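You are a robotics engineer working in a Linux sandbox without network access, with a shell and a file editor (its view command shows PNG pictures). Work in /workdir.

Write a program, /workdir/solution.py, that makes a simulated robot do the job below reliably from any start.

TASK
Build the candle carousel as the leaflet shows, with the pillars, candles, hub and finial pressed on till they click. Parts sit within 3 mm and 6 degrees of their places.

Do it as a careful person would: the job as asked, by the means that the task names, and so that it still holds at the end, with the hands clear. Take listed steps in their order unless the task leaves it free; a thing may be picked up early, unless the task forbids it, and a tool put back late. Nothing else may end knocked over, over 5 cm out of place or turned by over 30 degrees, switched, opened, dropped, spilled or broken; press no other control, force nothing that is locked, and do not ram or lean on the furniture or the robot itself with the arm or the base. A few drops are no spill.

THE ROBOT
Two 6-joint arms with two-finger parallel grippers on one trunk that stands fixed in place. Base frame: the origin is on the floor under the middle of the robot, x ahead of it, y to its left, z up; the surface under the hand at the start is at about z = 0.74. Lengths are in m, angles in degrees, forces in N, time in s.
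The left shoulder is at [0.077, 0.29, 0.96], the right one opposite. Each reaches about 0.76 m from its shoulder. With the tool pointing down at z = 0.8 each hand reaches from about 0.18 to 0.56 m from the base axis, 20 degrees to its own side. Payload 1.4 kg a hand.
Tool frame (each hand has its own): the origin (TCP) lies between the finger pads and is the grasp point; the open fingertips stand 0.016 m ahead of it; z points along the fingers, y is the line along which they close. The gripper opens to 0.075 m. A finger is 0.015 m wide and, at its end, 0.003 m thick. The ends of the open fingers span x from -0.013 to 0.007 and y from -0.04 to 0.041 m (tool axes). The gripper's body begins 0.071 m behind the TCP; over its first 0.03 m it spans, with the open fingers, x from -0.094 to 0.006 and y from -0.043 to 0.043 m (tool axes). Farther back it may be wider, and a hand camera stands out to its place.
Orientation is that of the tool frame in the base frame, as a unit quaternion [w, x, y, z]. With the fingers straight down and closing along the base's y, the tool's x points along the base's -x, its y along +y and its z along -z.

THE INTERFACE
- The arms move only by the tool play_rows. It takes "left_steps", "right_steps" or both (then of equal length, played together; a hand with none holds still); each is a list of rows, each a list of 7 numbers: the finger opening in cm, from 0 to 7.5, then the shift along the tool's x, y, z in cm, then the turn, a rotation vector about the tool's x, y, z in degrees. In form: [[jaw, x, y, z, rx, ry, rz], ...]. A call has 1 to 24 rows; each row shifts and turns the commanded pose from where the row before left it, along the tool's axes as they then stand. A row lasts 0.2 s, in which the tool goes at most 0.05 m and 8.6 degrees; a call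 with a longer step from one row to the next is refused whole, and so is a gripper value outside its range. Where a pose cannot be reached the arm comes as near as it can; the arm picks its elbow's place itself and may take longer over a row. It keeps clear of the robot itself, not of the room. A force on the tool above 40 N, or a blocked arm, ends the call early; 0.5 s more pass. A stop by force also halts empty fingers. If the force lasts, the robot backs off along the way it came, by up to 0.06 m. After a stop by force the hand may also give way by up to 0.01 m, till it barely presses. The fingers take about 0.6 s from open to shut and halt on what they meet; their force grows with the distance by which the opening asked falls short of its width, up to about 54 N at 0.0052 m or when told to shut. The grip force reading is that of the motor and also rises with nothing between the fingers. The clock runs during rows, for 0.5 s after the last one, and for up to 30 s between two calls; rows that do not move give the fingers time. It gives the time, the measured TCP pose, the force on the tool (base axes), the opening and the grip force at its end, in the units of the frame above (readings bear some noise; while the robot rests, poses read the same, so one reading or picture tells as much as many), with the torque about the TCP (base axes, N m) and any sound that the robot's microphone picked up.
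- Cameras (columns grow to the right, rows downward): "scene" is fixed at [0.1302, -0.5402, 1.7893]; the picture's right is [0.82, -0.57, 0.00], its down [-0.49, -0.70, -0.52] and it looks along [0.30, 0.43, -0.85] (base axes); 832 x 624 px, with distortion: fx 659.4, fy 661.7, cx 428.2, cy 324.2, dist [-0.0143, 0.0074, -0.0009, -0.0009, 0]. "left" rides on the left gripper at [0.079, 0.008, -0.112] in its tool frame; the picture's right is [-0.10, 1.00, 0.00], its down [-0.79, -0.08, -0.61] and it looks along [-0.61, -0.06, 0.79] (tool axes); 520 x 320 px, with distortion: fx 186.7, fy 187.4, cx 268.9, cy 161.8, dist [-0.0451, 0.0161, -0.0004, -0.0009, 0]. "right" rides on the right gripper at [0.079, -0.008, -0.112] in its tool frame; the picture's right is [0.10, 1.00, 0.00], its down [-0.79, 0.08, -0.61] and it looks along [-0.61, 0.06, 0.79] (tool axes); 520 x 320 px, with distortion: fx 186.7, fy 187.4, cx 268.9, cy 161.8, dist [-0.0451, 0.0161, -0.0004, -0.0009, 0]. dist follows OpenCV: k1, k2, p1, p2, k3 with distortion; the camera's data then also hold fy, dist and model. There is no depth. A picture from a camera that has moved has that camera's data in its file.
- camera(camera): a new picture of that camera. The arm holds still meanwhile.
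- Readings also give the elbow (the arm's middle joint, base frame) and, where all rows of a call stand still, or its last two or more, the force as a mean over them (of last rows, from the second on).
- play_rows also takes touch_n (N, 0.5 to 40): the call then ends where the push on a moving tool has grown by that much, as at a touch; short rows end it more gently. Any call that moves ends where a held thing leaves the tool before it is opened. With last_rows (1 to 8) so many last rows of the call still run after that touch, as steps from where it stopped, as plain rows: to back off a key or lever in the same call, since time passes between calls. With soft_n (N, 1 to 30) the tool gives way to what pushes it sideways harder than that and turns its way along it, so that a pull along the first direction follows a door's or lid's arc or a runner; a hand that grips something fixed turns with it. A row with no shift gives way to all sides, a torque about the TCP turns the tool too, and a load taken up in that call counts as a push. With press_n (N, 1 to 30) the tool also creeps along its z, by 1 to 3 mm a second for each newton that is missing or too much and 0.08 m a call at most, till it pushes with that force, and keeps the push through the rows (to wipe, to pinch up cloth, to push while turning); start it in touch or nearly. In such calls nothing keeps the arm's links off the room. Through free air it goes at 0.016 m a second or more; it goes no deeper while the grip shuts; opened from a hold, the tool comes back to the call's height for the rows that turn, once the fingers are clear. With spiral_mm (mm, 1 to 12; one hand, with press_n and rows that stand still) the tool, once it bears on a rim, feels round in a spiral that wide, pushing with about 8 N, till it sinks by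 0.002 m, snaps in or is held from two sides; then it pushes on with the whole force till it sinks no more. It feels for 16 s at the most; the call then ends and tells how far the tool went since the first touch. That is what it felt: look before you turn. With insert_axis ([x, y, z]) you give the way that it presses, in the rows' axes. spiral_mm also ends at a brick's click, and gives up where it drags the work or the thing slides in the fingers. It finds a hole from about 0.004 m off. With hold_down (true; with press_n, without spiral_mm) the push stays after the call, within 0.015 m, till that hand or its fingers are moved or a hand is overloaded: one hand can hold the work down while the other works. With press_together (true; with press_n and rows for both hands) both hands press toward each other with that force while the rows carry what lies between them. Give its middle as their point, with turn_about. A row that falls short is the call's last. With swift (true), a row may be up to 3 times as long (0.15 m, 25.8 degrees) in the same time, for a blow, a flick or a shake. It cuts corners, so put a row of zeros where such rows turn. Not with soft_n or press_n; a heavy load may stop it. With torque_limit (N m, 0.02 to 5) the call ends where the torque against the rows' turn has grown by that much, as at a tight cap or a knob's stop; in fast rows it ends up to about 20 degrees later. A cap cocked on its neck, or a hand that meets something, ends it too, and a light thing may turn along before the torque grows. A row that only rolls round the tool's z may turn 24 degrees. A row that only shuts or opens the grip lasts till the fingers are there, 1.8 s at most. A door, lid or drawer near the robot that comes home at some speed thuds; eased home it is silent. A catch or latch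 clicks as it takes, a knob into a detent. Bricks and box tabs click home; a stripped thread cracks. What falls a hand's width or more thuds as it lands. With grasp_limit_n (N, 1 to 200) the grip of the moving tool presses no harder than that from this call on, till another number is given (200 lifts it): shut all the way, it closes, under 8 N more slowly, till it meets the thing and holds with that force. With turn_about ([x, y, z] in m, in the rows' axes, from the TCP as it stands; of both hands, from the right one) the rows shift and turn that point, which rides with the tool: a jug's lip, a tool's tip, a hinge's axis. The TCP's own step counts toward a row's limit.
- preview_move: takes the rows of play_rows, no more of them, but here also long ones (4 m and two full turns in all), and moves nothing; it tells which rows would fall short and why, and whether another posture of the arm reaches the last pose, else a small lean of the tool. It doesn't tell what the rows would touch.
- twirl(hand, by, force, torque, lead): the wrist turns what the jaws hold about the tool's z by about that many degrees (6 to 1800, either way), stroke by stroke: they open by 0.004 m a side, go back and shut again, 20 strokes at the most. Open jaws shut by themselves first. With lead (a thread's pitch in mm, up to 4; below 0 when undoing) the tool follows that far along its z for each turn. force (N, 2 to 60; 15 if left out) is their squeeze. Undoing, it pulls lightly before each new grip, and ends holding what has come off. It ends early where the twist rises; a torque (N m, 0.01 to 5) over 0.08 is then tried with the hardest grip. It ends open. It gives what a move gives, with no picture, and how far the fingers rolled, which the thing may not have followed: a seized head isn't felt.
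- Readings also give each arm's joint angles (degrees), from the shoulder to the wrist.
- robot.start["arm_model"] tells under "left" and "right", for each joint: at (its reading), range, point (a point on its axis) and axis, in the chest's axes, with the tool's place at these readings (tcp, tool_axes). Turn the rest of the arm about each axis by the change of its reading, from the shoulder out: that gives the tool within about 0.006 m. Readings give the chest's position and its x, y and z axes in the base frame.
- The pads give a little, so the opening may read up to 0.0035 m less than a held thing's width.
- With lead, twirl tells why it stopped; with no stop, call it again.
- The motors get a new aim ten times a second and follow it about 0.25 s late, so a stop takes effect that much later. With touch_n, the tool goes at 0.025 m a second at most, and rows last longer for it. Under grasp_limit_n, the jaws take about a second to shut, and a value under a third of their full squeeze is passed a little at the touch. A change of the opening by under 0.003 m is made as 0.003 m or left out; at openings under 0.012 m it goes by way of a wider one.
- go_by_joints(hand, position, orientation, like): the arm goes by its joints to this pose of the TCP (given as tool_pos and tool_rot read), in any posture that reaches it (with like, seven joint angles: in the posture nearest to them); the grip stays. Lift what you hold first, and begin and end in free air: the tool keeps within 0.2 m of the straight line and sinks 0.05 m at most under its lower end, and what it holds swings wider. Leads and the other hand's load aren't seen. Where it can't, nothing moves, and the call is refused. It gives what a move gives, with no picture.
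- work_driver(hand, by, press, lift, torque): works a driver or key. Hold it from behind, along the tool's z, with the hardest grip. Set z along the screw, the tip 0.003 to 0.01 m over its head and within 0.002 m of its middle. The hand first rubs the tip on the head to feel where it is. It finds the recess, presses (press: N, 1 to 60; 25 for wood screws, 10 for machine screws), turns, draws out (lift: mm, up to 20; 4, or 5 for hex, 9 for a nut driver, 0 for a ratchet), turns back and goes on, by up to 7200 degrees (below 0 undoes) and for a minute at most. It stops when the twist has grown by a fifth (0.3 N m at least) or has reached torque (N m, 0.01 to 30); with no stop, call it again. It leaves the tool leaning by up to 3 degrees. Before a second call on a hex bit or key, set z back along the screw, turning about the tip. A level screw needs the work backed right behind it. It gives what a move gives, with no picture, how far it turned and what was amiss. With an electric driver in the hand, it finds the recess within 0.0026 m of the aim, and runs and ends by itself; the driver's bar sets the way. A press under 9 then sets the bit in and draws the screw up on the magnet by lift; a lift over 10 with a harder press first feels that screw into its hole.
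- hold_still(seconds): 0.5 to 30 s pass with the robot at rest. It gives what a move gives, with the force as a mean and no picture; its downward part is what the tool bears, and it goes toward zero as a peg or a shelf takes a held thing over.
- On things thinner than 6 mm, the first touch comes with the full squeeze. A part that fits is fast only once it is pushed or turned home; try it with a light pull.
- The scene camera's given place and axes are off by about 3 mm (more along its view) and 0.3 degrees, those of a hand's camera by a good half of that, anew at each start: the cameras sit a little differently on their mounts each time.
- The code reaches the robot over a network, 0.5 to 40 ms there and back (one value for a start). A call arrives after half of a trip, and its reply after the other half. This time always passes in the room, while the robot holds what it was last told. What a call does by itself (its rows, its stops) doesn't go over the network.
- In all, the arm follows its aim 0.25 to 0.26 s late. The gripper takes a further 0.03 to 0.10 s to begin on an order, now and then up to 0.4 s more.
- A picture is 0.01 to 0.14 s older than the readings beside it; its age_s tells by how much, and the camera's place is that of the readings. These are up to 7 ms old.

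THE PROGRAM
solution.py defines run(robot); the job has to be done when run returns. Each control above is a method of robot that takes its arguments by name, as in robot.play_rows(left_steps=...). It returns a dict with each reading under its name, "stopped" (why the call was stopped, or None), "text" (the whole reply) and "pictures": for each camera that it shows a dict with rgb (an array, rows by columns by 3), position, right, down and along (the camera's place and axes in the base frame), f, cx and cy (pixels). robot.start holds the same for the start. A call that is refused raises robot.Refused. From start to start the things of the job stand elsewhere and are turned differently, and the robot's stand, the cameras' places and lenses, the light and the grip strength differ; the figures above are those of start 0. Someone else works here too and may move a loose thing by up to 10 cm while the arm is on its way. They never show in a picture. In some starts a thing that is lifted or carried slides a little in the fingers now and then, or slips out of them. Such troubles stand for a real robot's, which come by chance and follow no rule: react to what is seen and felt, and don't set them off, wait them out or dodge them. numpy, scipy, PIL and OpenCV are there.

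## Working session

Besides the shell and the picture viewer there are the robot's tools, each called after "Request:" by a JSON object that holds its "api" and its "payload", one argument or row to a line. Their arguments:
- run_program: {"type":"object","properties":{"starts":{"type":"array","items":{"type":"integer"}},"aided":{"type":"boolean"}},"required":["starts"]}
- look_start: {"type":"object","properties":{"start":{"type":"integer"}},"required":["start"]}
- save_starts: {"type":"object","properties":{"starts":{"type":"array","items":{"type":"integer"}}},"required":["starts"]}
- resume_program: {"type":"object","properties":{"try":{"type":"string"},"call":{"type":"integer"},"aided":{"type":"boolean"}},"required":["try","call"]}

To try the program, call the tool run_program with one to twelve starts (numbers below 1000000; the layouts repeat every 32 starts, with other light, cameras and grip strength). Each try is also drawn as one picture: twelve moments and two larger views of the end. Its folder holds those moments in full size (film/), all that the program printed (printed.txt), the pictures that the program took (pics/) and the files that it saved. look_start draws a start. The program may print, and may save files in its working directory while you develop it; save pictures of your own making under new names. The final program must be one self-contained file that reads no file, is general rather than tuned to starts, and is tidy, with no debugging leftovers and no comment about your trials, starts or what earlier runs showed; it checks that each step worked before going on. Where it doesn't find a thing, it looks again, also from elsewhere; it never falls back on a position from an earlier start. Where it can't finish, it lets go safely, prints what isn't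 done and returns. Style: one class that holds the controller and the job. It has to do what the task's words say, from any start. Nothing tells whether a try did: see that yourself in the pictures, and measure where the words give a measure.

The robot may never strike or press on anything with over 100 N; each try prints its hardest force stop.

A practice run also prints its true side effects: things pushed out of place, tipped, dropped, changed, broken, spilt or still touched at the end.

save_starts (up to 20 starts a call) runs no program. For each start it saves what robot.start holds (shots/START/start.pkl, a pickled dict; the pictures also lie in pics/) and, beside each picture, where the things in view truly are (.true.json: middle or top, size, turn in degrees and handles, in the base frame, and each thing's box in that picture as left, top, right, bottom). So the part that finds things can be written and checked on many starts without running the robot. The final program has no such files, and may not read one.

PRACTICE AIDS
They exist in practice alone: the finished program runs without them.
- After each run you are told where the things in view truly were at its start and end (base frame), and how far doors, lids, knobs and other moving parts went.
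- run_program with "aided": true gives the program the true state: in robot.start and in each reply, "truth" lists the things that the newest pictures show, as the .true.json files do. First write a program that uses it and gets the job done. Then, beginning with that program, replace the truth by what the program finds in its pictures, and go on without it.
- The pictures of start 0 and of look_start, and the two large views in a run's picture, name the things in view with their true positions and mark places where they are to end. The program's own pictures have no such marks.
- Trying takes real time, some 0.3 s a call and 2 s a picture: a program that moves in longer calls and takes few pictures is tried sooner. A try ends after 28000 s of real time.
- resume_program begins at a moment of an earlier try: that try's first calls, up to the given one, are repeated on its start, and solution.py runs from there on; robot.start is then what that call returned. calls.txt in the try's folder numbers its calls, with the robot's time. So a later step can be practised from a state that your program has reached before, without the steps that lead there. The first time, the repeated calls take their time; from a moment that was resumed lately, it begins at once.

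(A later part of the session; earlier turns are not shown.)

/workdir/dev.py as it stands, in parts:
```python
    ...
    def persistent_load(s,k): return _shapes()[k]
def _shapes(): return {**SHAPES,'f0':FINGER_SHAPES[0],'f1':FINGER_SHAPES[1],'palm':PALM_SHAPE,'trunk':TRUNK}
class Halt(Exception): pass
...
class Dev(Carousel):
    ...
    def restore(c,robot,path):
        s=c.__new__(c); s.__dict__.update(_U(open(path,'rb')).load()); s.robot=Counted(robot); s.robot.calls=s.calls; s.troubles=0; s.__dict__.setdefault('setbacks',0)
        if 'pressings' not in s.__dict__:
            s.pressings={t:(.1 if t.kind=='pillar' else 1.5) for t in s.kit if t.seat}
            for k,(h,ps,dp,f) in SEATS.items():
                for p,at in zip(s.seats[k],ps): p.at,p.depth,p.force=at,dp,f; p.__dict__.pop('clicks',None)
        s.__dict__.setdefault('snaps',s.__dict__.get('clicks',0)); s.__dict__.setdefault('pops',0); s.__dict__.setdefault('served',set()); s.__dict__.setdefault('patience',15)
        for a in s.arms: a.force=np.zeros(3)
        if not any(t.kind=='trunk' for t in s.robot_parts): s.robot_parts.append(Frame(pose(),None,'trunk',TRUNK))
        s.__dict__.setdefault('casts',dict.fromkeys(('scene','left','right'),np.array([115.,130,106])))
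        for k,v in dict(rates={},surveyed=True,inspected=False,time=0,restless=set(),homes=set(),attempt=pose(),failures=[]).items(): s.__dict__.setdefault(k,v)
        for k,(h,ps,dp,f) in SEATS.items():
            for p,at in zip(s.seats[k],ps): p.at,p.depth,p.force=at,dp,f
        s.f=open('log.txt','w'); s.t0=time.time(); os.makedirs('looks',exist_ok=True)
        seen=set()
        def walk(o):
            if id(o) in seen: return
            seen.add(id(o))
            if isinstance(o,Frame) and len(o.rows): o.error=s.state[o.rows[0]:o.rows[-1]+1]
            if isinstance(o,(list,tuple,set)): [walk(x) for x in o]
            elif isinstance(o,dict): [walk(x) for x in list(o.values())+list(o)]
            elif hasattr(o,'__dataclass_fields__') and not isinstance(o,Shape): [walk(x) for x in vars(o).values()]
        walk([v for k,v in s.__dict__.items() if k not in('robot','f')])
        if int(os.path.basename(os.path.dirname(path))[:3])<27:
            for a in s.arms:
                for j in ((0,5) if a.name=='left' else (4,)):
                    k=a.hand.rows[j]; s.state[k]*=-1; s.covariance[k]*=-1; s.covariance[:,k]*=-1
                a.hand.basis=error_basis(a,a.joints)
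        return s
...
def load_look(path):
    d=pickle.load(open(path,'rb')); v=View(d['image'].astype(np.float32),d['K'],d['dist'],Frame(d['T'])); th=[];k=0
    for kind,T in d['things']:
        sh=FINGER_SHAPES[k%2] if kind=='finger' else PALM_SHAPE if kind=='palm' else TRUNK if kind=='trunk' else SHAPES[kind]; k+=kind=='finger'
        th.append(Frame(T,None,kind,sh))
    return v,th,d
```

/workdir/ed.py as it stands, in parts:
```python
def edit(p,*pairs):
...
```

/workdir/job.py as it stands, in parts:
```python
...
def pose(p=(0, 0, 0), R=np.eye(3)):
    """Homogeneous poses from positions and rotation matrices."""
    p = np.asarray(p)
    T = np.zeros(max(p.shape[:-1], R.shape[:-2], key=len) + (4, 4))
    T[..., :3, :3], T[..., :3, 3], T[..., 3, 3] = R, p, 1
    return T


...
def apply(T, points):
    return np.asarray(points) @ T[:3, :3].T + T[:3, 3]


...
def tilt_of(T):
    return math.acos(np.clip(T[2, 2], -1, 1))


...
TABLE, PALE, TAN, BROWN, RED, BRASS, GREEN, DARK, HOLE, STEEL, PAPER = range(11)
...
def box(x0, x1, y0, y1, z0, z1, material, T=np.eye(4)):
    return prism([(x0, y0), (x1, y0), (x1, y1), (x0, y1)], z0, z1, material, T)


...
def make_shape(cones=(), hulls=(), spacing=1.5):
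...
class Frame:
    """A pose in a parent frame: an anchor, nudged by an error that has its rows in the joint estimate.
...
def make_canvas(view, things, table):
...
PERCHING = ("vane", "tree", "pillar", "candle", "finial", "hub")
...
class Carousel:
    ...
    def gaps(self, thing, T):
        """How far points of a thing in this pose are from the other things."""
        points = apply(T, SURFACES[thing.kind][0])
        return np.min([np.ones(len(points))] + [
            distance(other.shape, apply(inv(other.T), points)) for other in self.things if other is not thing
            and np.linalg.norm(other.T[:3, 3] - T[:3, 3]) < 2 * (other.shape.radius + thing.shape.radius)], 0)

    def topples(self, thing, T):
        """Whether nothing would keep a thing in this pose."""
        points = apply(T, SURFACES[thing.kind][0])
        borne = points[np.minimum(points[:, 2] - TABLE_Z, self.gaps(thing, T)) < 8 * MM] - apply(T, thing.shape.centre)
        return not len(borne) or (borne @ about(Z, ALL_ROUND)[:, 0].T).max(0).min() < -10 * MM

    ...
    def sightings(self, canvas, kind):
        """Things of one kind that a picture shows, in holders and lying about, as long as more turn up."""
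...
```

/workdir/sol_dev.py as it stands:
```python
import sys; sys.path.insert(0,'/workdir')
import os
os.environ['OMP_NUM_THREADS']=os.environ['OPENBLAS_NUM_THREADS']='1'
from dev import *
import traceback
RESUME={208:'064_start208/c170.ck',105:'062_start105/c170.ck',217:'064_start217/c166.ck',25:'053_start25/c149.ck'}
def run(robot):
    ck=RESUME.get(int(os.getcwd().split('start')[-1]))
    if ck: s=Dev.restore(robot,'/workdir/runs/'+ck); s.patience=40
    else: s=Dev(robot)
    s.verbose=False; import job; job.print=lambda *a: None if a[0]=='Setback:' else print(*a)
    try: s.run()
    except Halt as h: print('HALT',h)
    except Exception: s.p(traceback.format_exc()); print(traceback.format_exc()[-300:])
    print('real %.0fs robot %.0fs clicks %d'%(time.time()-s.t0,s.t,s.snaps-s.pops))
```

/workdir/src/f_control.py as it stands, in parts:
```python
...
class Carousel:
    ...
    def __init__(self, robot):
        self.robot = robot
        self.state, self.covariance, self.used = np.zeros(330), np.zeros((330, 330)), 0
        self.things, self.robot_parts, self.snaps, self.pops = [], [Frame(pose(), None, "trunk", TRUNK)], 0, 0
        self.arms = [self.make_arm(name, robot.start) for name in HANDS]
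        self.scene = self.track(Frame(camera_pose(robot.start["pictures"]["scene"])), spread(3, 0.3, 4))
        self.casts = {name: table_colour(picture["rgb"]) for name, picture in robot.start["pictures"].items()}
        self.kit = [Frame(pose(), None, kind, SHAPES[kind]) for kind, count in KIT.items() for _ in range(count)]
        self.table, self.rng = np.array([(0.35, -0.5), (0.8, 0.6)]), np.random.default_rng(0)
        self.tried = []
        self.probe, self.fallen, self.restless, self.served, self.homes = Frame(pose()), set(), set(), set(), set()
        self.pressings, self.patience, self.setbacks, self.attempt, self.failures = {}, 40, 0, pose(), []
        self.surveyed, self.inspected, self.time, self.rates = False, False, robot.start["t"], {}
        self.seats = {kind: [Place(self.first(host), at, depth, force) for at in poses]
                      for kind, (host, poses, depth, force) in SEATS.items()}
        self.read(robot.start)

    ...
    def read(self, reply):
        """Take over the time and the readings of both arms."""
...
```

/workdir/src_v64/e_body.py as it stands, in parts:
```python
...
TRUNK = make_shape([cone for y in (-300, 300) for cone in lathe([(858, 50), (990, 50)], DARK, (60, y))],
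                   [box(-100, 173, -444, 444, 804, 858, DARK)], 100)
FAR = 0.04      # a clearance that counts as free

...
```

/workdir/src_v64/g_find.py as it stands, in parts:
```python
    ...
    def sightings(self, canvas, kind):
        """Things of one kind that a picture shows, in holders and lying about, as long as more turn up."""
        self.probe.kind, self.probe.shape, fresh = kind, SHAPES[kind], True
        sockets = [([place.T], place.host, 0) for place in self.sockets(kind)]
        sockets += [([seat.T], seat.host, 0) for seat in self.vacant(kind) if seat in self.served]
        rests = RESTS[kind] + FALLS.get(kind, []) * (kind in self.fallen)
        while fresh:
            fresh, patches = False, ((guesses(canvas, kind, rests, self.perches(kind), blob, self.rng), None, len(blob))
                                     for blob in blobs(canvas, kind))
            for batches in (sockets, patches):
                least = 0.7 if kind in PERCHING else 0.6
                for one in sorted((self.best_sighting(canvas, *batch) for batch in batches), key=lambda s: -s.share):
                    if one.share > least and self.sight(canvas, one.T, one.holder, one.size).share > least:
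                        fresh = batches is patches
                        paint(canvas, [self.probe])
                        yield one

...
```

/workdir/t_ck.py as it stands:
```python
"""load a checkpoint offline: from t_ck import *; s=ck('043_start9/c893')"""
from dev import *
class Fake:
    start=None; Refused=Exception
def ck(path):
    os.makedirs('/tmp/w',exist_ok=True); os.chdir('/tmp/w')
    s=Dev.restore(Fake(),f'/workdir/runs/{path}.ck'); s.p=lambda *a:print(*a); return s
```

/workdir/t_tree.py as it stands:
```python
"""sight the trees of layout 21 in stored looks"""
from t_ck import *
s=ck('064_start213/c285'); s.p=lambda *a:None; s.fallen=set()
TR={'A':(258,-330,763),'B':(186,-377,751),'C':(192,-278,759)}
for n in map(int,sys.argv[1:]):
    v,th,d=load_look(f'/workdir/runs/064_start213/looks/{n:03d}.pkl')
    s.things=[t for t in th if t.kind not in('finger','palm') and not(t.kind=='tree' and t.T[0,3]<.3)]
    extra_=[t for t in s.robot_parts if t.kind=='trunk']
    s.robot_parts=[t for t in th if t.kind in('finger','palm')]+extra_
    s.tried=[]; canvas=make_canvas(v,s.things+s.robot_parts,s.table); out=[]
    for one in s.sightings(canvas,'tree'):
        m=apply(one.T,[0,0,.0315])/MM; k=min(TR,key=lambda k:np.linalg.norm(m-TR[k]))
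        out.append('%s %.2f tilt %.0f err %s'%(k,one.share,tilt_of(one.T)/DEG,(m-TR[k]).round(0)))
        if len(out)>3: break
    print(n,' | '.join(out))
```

View /workdir/v/m.png

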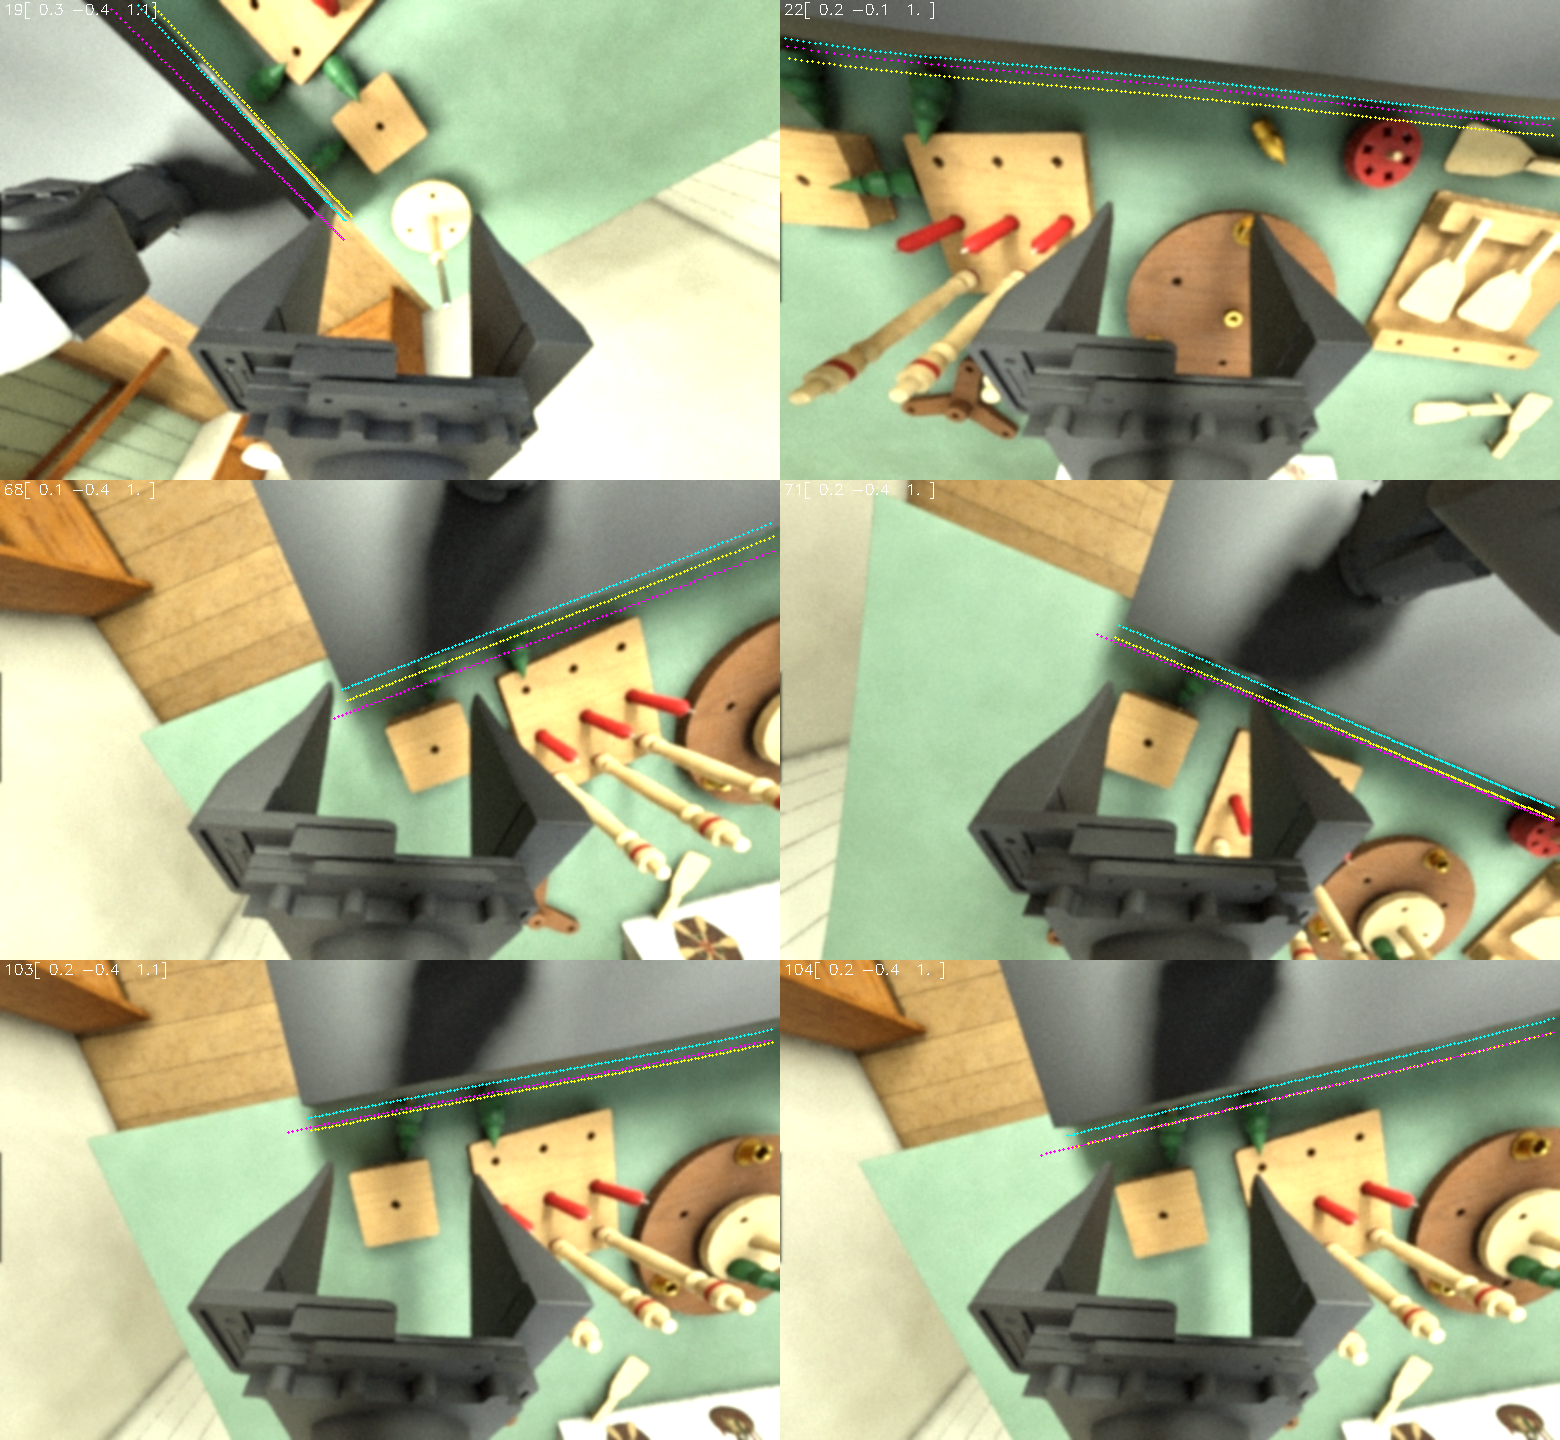

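```bash
cd /workdir && export OMP_NUM_THREADS=1 && python3 - <<'E'
from ed import edit
edit('e_body.py',("FAR = 0.04 ","TRUNK_SHAPE = make_shape([], [box(-100, 159, -444, 444, 804, 858, DARK)], 100)     # as far as it hides things\nFAR = 0.04 "))
edit('f_control.py',("        self.things, self.robot_parts, self.snaps, self.pops = [], [Frame(pose(), None, \"trunk\", TRUNK)], 0, 0\n","        self.things, self.robot_parts = [], [Frame(pose(), None, \"trunk\", TRUNK_SHAPE)]\n        self.snaps, self.pops = 0, 0\n"))
s=open('dev.py').read()
s=s.replace("'trunk':TRUNK}","'trunk':TRUNK_SHAPE}").replace("else TRUNK if kind=='trunk'","else TRUNK_SHAPE if kind=='trunk'").replace("'trunk',TRUNK))","'trunk',TRUNK_SHAPE))")
open('dev.py','w').write(s)
E
python3 build.py && python3 t_tree.py 12 19 20 22 23 24 27 34 67 68 69 70 71 75 103 104 105 106; python3 t_tree2.py 19 22 68 71 103 104 | grep -v " A "
```

```text
12 B 0.88 tilt 98 err [ 3.  1. -0.] | A 0.88 tilt 57 err [-1.  3. -1.] | C 0.74 tilt 95 err [ 1. -2. -7.]
19 A 0.94 tilt 60 err [0. 3. 1.] | B 0.85 tilt 60 err [ 3.  1. 11.] | C 0.83 tilt 60 err [-1.  1.  4.]
20 B 0.71 tilt 60 err [-2.  3. 11.]
22 
23 C 0.95 tilt 62 err [-0.  1.  3.]
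24 B 0.86 tilt 60 err [ 1. -3. 13.]
27 
34 A 0.85 tilt 59 err [-0. -1. -1.]
67 C 0.89 tilt 61 err [-0. -2.  4.]
68 B 0.94 tilt 102 err [ 1. 10. -1.]
69 
70 C 0.88 tilt 60 err [-1. -0.  3.]
71 C 0.80 tilt 60 err [-1. -2.  3.] | B 0.78 tilt 94 err [ 1. 11. -0.]
75 B 0.82 tilt 65 err [ 6. 15. 12.] | C 0.78 tilt 71 err [4. 0. 2.]
103 C 0.95 tilt 60 err [ 1. -2.  4.]
104 C 0.83 tilt 60 err [-2. -2.  4.]
105 C 1.11 tilt 60 err [-0.  5.  3.]
106 
look 19 [ 140. -695.  880.  695.]
   B tilt 0 tot 0.55 share 0.31/44 gain/area 0.84 gain/size 0.84 area 245 [-6.  2. 20.]
   B tilt 60 tot 0.92 share 0.67/34 gain/area 0.86 gain/size 0.86 area 273 [ 3.  1. 12.]
   B tilt 97 tot 0.86 share 0.63/27 gain/area 0.83 gain/size 0.83 area 286 [2. 1. 1.]
   C tilt 0 tot 0.60 share 0.33/54 gain/area 0.89 gain/size 0.89 area 376 [-10.   0.  13.]
   C tilt 62 tot 0.85 share 0.60/33 gain/area 0.88 gain/size 0.88 area 427 [-0.  1.  5.]
   C tilt 97 tot 0.62 share 0.40/31 gain/area 0.82 gain/size 0.82 area 428 [-3.  0. -8.]
look 22 [ 140. -695.  880.  695.]
   B tilt 60 tot 0.57 share 0.41/42 gain/area 0.61 gain/size 0.71 area 1213 [ 2. 17. 12.]
   B tilt 99 tot 0.98 share 0.74/41 gain/area 0.61 gain/size 0.85 area 1227 [ 0.  0. -1.]
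   C tilt 60 tot 0.78 share 0.60/52 gain/area 0.75 gain/size 0.75 area 1022 [1. 4. 4.]
   C tilt 103 tot 0.57 share 0.43/85 gain/area 0.68 gain/size 0.68 area 959 [-0. -5. -8.]
look 68 [ 140. -695.  880.  695.]
   B tilt 0 tot 0.73 share 0.61/32 gain/area 0.61 gain/size 0.66 area 323 [-5. 13. 20.]
   B tilt 60 tot 0.99 share 0.86/25 gain/area 0.48 gain/size 0.67 area 443 [-1.  9. 12.]
   B tilt 102 tot 0.99 share 0.89/25 gain/area 0.42 gain/size 0.61 area 418 [ 2. 10. -0.]
   C tilt 57 tot 0.64 share 0.57/32 gain/area 0.55 gain/size 0.56 area 494 [ 5. -1.  4.]
   C tilt 96 tot 0.57 share 0.47/50 gain/area 0.58 gain/size 0.60 area 463 [ 7.  3. -8.]
look 71 [ 140. -695.  880.  695.]
   B tilt 0 tot 0.53 share 0.42/38 gain/area 0.63 gain/size 0.63 area 323 [-9. 13. 21.]
   B tilt 60 tot 0.68 share 0.56/37 gain/area 0.65 gain/size 0.65 area 440 [ 3.  9. 12.]
   B tilt 93 tot 0.74 share 0.62/40 gain/area 0.65 gain/size 0.65 area 404 [ 2. 12. -1.]
   C tilt 0 tot 0.53 share 0.48/35 gain/area 0.45 gain/size 0.53 area 361 [-15.  -0.  12.]
   C tilt 60 tot 0.85 share 0.70/20 gain/area 0.40 gain/size 0.71 area 413 [-2. -6.  3.]
   C tilt 100 tot 0.55 share 0.48/27 gain/area 0.36 gain/size 0.56 area 395 [-1.  4. -8.]
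look 103 [ 140. -695.  880.  695.]
   B tilt 0 tot 0.62 share 0.51/39 gain/area 0.64 gain/size 0.64 area 319 [-8. 17. 21.]
   B tilt 60 tot 0.69 share 0.62/34 gain/area 0.58 gain/size 0.58 area 453 [ 4. 14. 12.]
   B tilt 95 tot 0.64 share 0.55/47 gain/area 0.59 gain/size 0.59 area 422 [ 1. 14. -0.]
   C tilt 60 tot 0.98 share 0.77/38 gain/area 0.81 gain/size 0.81 area 475 [ 1. -2.  3.]
   C tilt 102 tot 0.52 share 0.36/52 gain/area 0.72 gain/size 0.72 area 453 [ 1.  1. -8.]
look 104 [ 140. -695.  880.  695.]
   B tilt 0 tot 0.68 share 0.50/36 gain/area 0.74 gain/size 0.74 area 317 [-2. 15. 21.]
   B tilt 60 tot 0.59 share 0.53/39 gain/area 0.54 gain/size 0.54 area 460 [ 1. 14. 12.]
   B tilt 98 tot 0.68 share 0.56/45 gain/area 0.65 gain/size 0.65 area 429 [ 1. 14. -0.]
   C tilt 55 tot 1.00 share 0.78/38 gain/area 0.81 gain/size 0.81 area 489 [-2. -1.  5.]
   C tilt 98 tot 0.67 share 0.45/49 gain/area 0.80 gain/size 0.80 area 462 [-1.  2. -7.]
```

View /workdir/v/m.png

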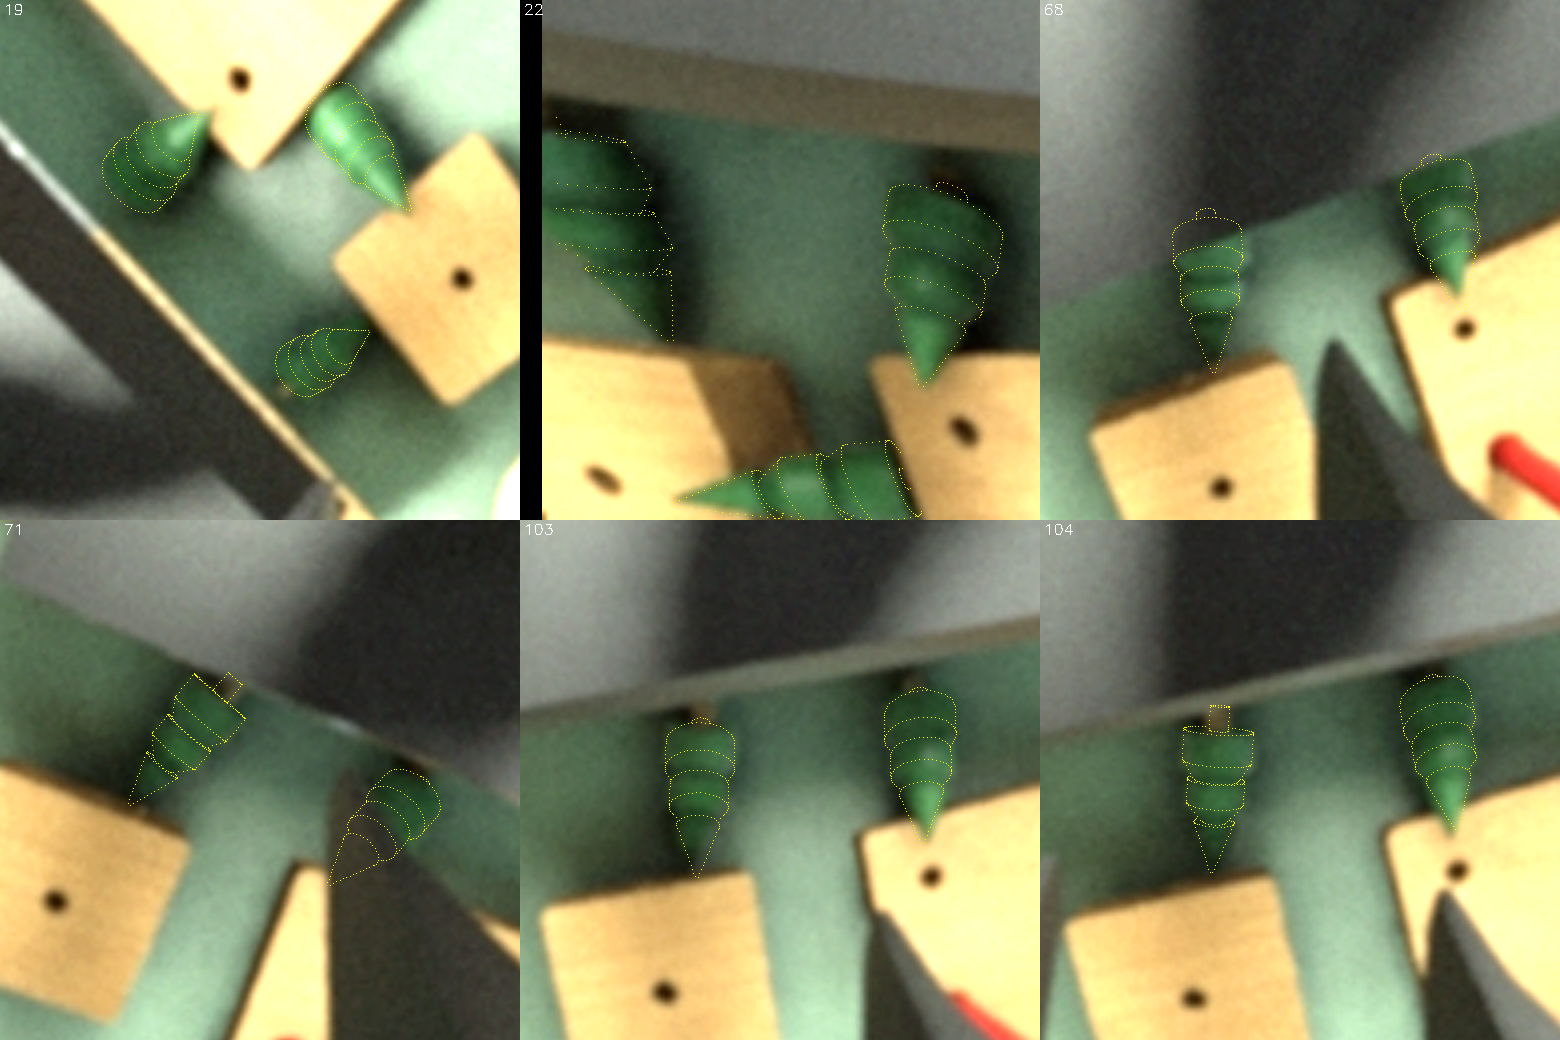

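```bash
cd /workdir && export OMP_NUM_THREADS=1 && cat > t_tr5.py <<'E'
from t_ck import *
s=ck('064_start213/c285'); s.p=lambda *a:None; s.fallen=set()
for n in map(int,sys.argv[1:]):
    v,th,d=load_look(f'/workdir/runs/064_start213/looks/{n:03d}.pkl')
    s.things=[t for t in th if t.kind not in('finger','palm') and not(t.kind=='tree' and t.T[0,3]<.3)]
    s.robot_parts=[t for t in th if t.kind in('finger','palm')]+[t for t in s.robot_parts if t.kind=='trunk']
    s.tried=[]; canvas=make_canvas(v,s.things+s.robot_parts,s.table)
    orig=Dev.sight
    def sight(self,c,T,h,size):
        r=orig(self,c,T,h,size); t=self.tried[-1]
        if t[1]>.5: print('%.2f/%d g %.2f -> %.2f tilt %.0f'%(t[1],t[2],t[3],r.share,tilt_of(t[-1])/DEG),apply(t[-1],[0,0,.0315])/MM,'pen %.2f'%(self.gaps(self.probe,t[-1])<-2.5*MM).mean(),self.topples(self.probe,t[-1]))
        return r
    Dev.sight=sight
    print('look',n); print([o.share for o in itertools.islice(s.sightings(canvas,'tree'),4)]); Dev.sight=orig
E
python3 t_tr5.py 22 104
```

```text
look 22
0.71/36 g 0.60 -> 0.80 tilt 95 [ 186.  -374.9  751.6] pen 0.00 False
0.53/55 g 0.75 -> 0.71 tilt 57 [ 192.2 -273.4  762.3] pen 0.00 False
0.71/36 g 0.61 -> 0.80 tilt 95 [ 186.1 -375.3  751.3] pen 0.00 False
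0.54/50 g 0.73 -> 0.71 tilt 59 [ 192.4 -273.5  762.6] pen 0.00 False
0.53/61 g 0.69 -> 0.68 tilt 57 [ 258.  -331.   762.4] pen 0.00 False
[np.float64(0.7983741760253906), np.float64(0.7106542587280273)]
look 104
0.59/37 g 0.78 -> 0.80 tilt 60 [ 190.2 -278.5  762.8] pen 0.00 False
0.58/45 g 0.64 -> 0.70 tilt 98 [ 186.6 -363.3  750.7] pen 0.00 False
0.56/40 g 0.57 -> 0.63 tilt 60 [ 186.3 -362.9  762.5] pen 0.00 False
0.50/34 g 0.65 -> 0.62 tilt 0 [ 183.4 -361.9  771.5] pen 0.00 False
0.60/40 g 0.79 -> 0.80 tilt 60 [ 190.2 -278.4  762.8] pen 0.00 False
0.53/45 g 0.66 -> 0.66 tilt 98 [ 186.4 -363.   750.5] pen 0.00 False
0.55/34 g 0.68 -> 0.68 tilt 0 [ 184.  -361.5  771.5] pen 0.00 False
[np.float64(0.7955425977706909)]
```

```bash
cd /workdir && export OMP_NUM_THREADS=1 && python3 - <<'E'
from ed import edit
edit('g_find.py',("least = 0.7 if kind in PERCHING else 0.6","least = 0.7 if kind in PERCHING and kind != \"tree\" else 0.6"))
E
python3 build.py && sed -i "s/^MAXTROUBLE,MAXREAL,STOPAT=.*/MAXTROUBLE,MAXREAL,STOPAT=20,3600,('pillar',)/" dev.py && sed -i "s/^RESUME=.*/RESUME={}/" sol_dev.py && cp sol_dev.py solution.py && python3 t_tree.py 12 19 20 22 23 24 27 34 67 68 69 70 71 75 103 104 105 106
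```

```text
12 B 0.88 tilt 98 err [ 3.  1. -0.] | A 0.88 tilt 57 err [-1.  3. -1.] | C 0.74 tilt 95 err [ 1. -2. -7.]
19 A 0.94 tilt 60 err [0. 3. 1.] | B 0.85 tilt 60 err [ 3.  1. 11.] | C 0.81 tilt 62 err [-1. -1.  5.]
20 B 0.79 tilt 60 err [-0.  2. 12.] | A 0.70 tilt 56 err [ 2.  4. -0.] | C 0.65 tilt 62 err [ 3. -1.  3.]
22 C 0.80 tilt 60 err [0. 4. 3.] | B 0.73 tilt 100 err [ 0.  1. -0.] | A 0.68 tilt 51 err [ 1. -5. -2.]
23 C 1.07 tilt 64 err [1. 1. 3.]
24 B 0.82 tilt 60 err [ 1. -2. 13.] | C 0.71 tilt 60 err [-4. -7.  3.]
27 A 0.72 tilt 57 err [-1.  3. -2.] | C 0.70 tilt 95 err [-1. -3. -8.] | B 0.68 tilt 96 err [5. 1. 0.]
34 A 0.84 tilt 59 err [-0. -0. -0.]
67 C 0.87 tilt 60 err [-1. -2.  3.]
68 B 0.96 tilt 101 err [ 1. 11. -1.] | C 0.63 tilt 59 err [ 5. -1.  3.]
69 
70 C 0.84 tilt 60 err [-1. -1.  3.] | B 0.61 tilt 97 err [ 1. 11. -1.]
71 B 0.71 tilt 94 err [ 1. 12.  0.] | C 0.68 tilt 63 err [-1. -0.  2.]
75 B 0.71 tilt 65 err [ 7. 15. 12.] | C 0.70 tilt 65 err [1. 1. 2.]
103 C 0.89 tilt 58 err [ 1. -2.  4.] | B 0.65 tilt 95 err [ 1. 14. -0.]
104 C 0.84 tilt 60 err [-2. -1.  5.] | B 0.63 tilt 60 err [ 1. 14. 12.]
105 C 1.10 tilt 59 err [0. 7. 4.] | B 0.68 tilt 60 err [ 4. 33. 11.]
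106 
```

Request:
{"api": "run_program", "payload": {
  "starts": [213,245,277,309],
  "aided": true
}}

```text
start 213: the program ran to its end; ended at 877 s after 492 calls; force stops 0; side effects: none; picture: runs/069_start213/film.png
truly, at the start (base frame, m): carousel base middle [0.378, 0.0, 0.756], turned -90.0 degrees; turntable middle [0.245, -0.523, 0.838], turned 24.0 degrees; fir tree middle [0.195, -0.279, 0.759], turned 71.0 degrees; fir tree middle [0.189, -0.378, 0.751], turned 86.0 degrees; fir tree middle [0.261, -0.331, 0.763], turned -77.0 degrees; three-armed yoke middle [0.547, -0.331, 0.752], turned 71.0 degrees; vane middle [0.399, 0.523, 0.747], turned 134.0 degrees; vane middle [0.308, 0.283, 0.767], turned -5.0 degrees; vane middle [0.301, 0.209, 0.767], turned -5.0 degrees; vane middle [0.527, 0.357, 0.747], turned -68.0 degrees; vane middle [0.574, 0.072, 0.747], turned -118.0 degrees; vane middle [0.19, 0.241, 0.747], turned -96.0 degrees; pillar middle [0.341, -0.168, 0.825], turned -85.0 degrees; candle middle [0.286, -0.172, 0.783], turned -85.0 degrees; pillar middle [0.345, -0.22, 0.825], turned -85.0 degrees; candle middle [0.29, -0.224, 0.783], turned -85.0 degrees
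truly, at the end (base frame, m): carousel base middle [0.378, 0.0, 0.756], turned -90.0 degrees; turntable middle [0.378, 0.0, 0.844], turned -50.0 degrees; fir tree middle [0.513, 0.223, 0.752], turned -56.0 degrees; fir tree middle [0.41, -0.012, 0.801], turned -61.0 degrees; fir tree middle [0.352, -0.022, 0.801], turned 95.0 degrees; three-armed yoke middle [0.547, -0.331, 0.752], turned 71.0 degrees; vane middle [0.356, 0.459, 0.747], turned 156.0 degrees; vane middle [0.308, 0.283, 0.767], turned -5.0 degrees; vane middle [0.301, 0.209, 0.767], turned -5.0 degrees; vane middle [0.527, 0.357, 0.747], turned -68.0 degrees; vane middle [0.434, -0.387, 0.747], turned 76.0 degrees; vane middle [0.19, 0.241, 0.747], turned -96.0 degrees; pillar middle [0.341, -0.168, 0.825], turned -85.0 degrees; candle middle [0.286, -0.172, 0.783], turned -85.0 degrees; pillar middle [0.345, -0.22, 0.825], turned -85.0 degrees; candle middle [0.29, -0.224, 0.783], turned -85.0 degrees
Not done: 1 x tree not built in, 3 x pillar not built in, 3 x candle not built in, 1 x yoke not built in, 1 x hub not built in, 6 x vane not built in, 1 x finial not built in
real 783s robot 877s clicks 0

start 245: the program ran to its end; ended at 738 s after 499 calls; force stops 0; side effects: none; picture: runs/069_start245/film.png
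truly, at the start (base frame, m): carousel base middle [0.378, 0.0, 0.756], turned -90.0 degrees; turntable middle [0.246, -0.523, 0.838], turned 24.0 degrees; fir tree middle [0.195, -0.278, 0.759], turned 72.0 degrees; fir tree middle [0.189, -0.378, 0.751], turned 86.0 degrees; fir tree middle [0.261, -0.331, 0.763], turned -77.0 degrees; three-armed yoke middle [0.547, -0.331, 0.752], turned 71.0 degrees; vane middle [0.398, 0.523, 0.747], turned 134.0 degrees; vane middle [0.307, 0.284, 0.767], turned -5.0 degrees; vane middle [0.301, 0.209, 0.767], turned -5.0 degrees; vane middle [0.527, 0.357, 0.747], turned -68.0 degrees; vane middle [0.574, 0.073, 0.747], turned -118.0 degrees; vane middle [0.19, 0.241, 0.747], turned -96.0 degrees; pillar middle [0.341, -0.168, 0.825], turned -85.0 degrees; candle middle [0.286, -0.172, 0.783], turned -85.0 degrees; pillar middle [0.345, -0.22, 0.825], turned -85.0 degrees; candle middle [0.29, -0.224, 0.783], turned -85.0 degrees
truly, at the end (base frame, m): carousel base middle [0.378, 0.0, 0.756], turned -90.0 degrees; turntable middle [0.378, 0.001, 0.844], turned -68.0 degrees; fir tree middle [0.347, -0.012, 0.802], turned 79.0 degrees; fir tree middle [0.383, 0.035, 0.801], turned -26.0 degrees; fir tree middle [0.405, -0.02, 0.801], turned 125.0 degrees; three-armed yoke middle [0.547, -0.331, 0.752], turned 71.0 degrees; vane middle [0.418, 0.452, 0.747], turned -158.0 degrees; vane middle [0.307, 0.284, 0.767], turned -5.0 degrees; vane middle [0.301, 0.209, 0.767], turned -5.0 degrees; vane middle [0.527, 0.357, 0.747], turned -68.0 degrees; vane middle [0.463, -0.376, 0.747], turned -40.0 degrees; vane middle [0.19, 0.241, 0.747], turned -96.0 degrees; pillar middle [0.341, -0.168, 0.825], turned -85.0 degrees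; candle middle [0.286, -0.172, 0.783], turned -85.0 degrees; pillar middle [0.345, -0.219, 0.825], turned -85.0 degrees; candle middle [0.29, -0.224, 0.783], turned -85.0 degrees
HALT ('STEP', 'pillar')
real 641s robot 738s clicks 0

start 277: the program ran to its end; ended at 747 s after 412 calls; force stops 0; side effects: none; picture: runs/069_start277/film.png
truly, at the start (base frame, m): carousel base middle [0.378, 0.0, 0.756], turned -90.0 degrees; turntable middle [0.245, -0.523, 0.838], turned 24.0 degrees; fir tree middle [0.195, -0.279, 0.759], turned 71.0 degrees; fir tree middle [0.189, -0.378, 0.751], turned 86.0 degrees; fir tree middle [0.261, -0.331, 0.763], turned -77.0 degrees; three-armed yoke middle [0.547, -0.331, 0.752], turned 71.0 degrees; vane middle [0.399, 0.523, 0.747], turned 135.0 degrees; vane middle [0.308, 0.283, 0.767], turned -5.0 degrees; vane middle [0.301, 0.209, 0.767], turned -5.0 degrees; vane middle [0.527, 0.357, 0.747], turned -68.0 degrees; vane middle [0.574, 0.072, 0.747], turned -118.0 degrees; vane middle [0.19, 0.241, 0.747], turned -96.0 degrees; pillar middle [0.341, -0.168, 0.825], turned -85.0 degrees; candle middle [0.286, -0.172, 0.783], turned -85.0 degrees; pillar middle [0.345, -0.22, 0.825], turned -85.0 degrees; candle middle [0.29, -0.224, 0.783], turned -85.0 degrees
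truly, at the end (base frame, m): carousel base middle [0.378, 0.0, 0.756], turned -90.0 degrees; turntable middle [0.378, 0.0, 0.844], turned 165.0 degrees; fir tree middle [0.353, -0.005, 0.806], turned 50.0 degrees; fir tree middle [0.387, 0.033, 0.801], turned 63.0 degrees; fir tree middle [0.402, -0.024, 0.802], turned -176.0 degrees; three-armed yoke middle [0.547, -0.331, 0.752], turned 71.0 degrees; vane middle [0.379, 0.655, 0.744], turned -109.0 degrees; vane middle [0.308, 0.283, 0.767], turned -5.0 degrees; vane middle [0.301, 0.209, 0.767], turned -5.0 degrees; vane middle [0.527, 0.357, 0.747], turned -68.0 degrees; vane middle [0.473, -0.371, 0.747], turned -40.0 degrees; vane middle [0.19, 0.241, 0.747], turned -96.0 degrees; pillar middle [0.341, -0.168, 0.825], turned -85.0 degrees; candle middle [0.286, -0.172, 0.783], turned -85.0 degrees; pillar middle [0.345, -0.22, 0.825], turned -85.0 degrees; candle middle [0.29, -0.224, 0.783], turned -85.0 degrees
HALT ('STEP', 'pillar')
real 664s robot 747s clicks 0

start 309: the program ran to its end; ended at 581 s after 347 calls; force stops 0; side effects: none; picture: runs/069_start309/film.png
truly, at the start (base frame, m): carousel base middle [0.378, 0.0, 0.756], turned -90.0 degrees; turntable middle [0.245, -0.523, 0.838], turned 24.0 degrees; fir tree middle [0.195, -0.279, 0.759], turned 71.0 degrees; fir tree middle [0.189, -0.378, 0.751], turned 86.0 degrees; fir tree middle [0.261, -0.331, 0.763], turned -77.0 degrees; three-armed yoke middle [0.547, -0.331, 0.752], turned 71.0 degrees; vane middle [0.399, 0.524, 0.747], turned 135.0 degrees; vane middle [0.308, 0.283, 0.767], turned -5.0 degrees; vane middle [0.301, 0.209, 0.767], turned -5.0 degrees; vane middle [0.527, 0.357, 0.747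], turned -68.0 degrees; vane middle [0.574, 0.072, 0.747], turned -118.0 degrees; vane middle [0.19, 0.241, 0.747], turned -96.0 degrees; pillar middle [0.341, -0.168, 0.825], turned -85.0 degrees; candle middle [0.286, -0.172, 0.783], turned -85.0 degrees; pillar middle [0.345, -0.22, 0.825], turned -85.0 degrees; candle middle [0.29, -0.224, 0.783], turned -85.0 degrees
truly, at the end (base frame, m): carousel base middle [0.378, 0.0, 0.756], turned -90.0 degrees; turntable middle [0.38, 0.001, 0.845], turned 168.0 degrees; fir tree middle [0.185, -0.287, 0.752], turned 108.0 degrees; fir tree middle [0.386, 0.034, 0.801], turned -69.0 degrees; fir tree middle [0.404, -0.022, 0.802], turned -175.0 degrees; three-armed yoke middle [0.547, -0.331, 0.752], turned 71.0 degrees; vane middle [0.416, 0.445, 0.747], turned -157.0 degrees; vane middle [0.308, 0.283, 0.767], turned -5.0 degrees; vane middle [0.301, 0.209, 0.767], turned -5.0 degrees; vane middle [0.527, 0.357, 0.747], turned -68.0 degrees; vane middle [0.435, -0.383, 0.747], turned 78.0 degrees; vane middle [0.19, 0.241, 0.747], turned -96.0 degrees; pillar middle [0.34, -0.169, 0.825], turned -85.0 degrees; candle middle [0.286, -0.173, 0.783], turned -85.0 degrees; pillar middle [0.345, -0.22, 0.825], turned -85.0 degrees; candle middle [0.29, -0.224, 0.783], turned -84.0 degrees
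Not done: 1 x tree not built in, 3 x pillar not built in, 3 x candle not built in, 1 x yoke not built in, 1 x hub not built in, 6 x vane not built in, 1 x finial not built in
real 513s robot 580s clicks 0
```

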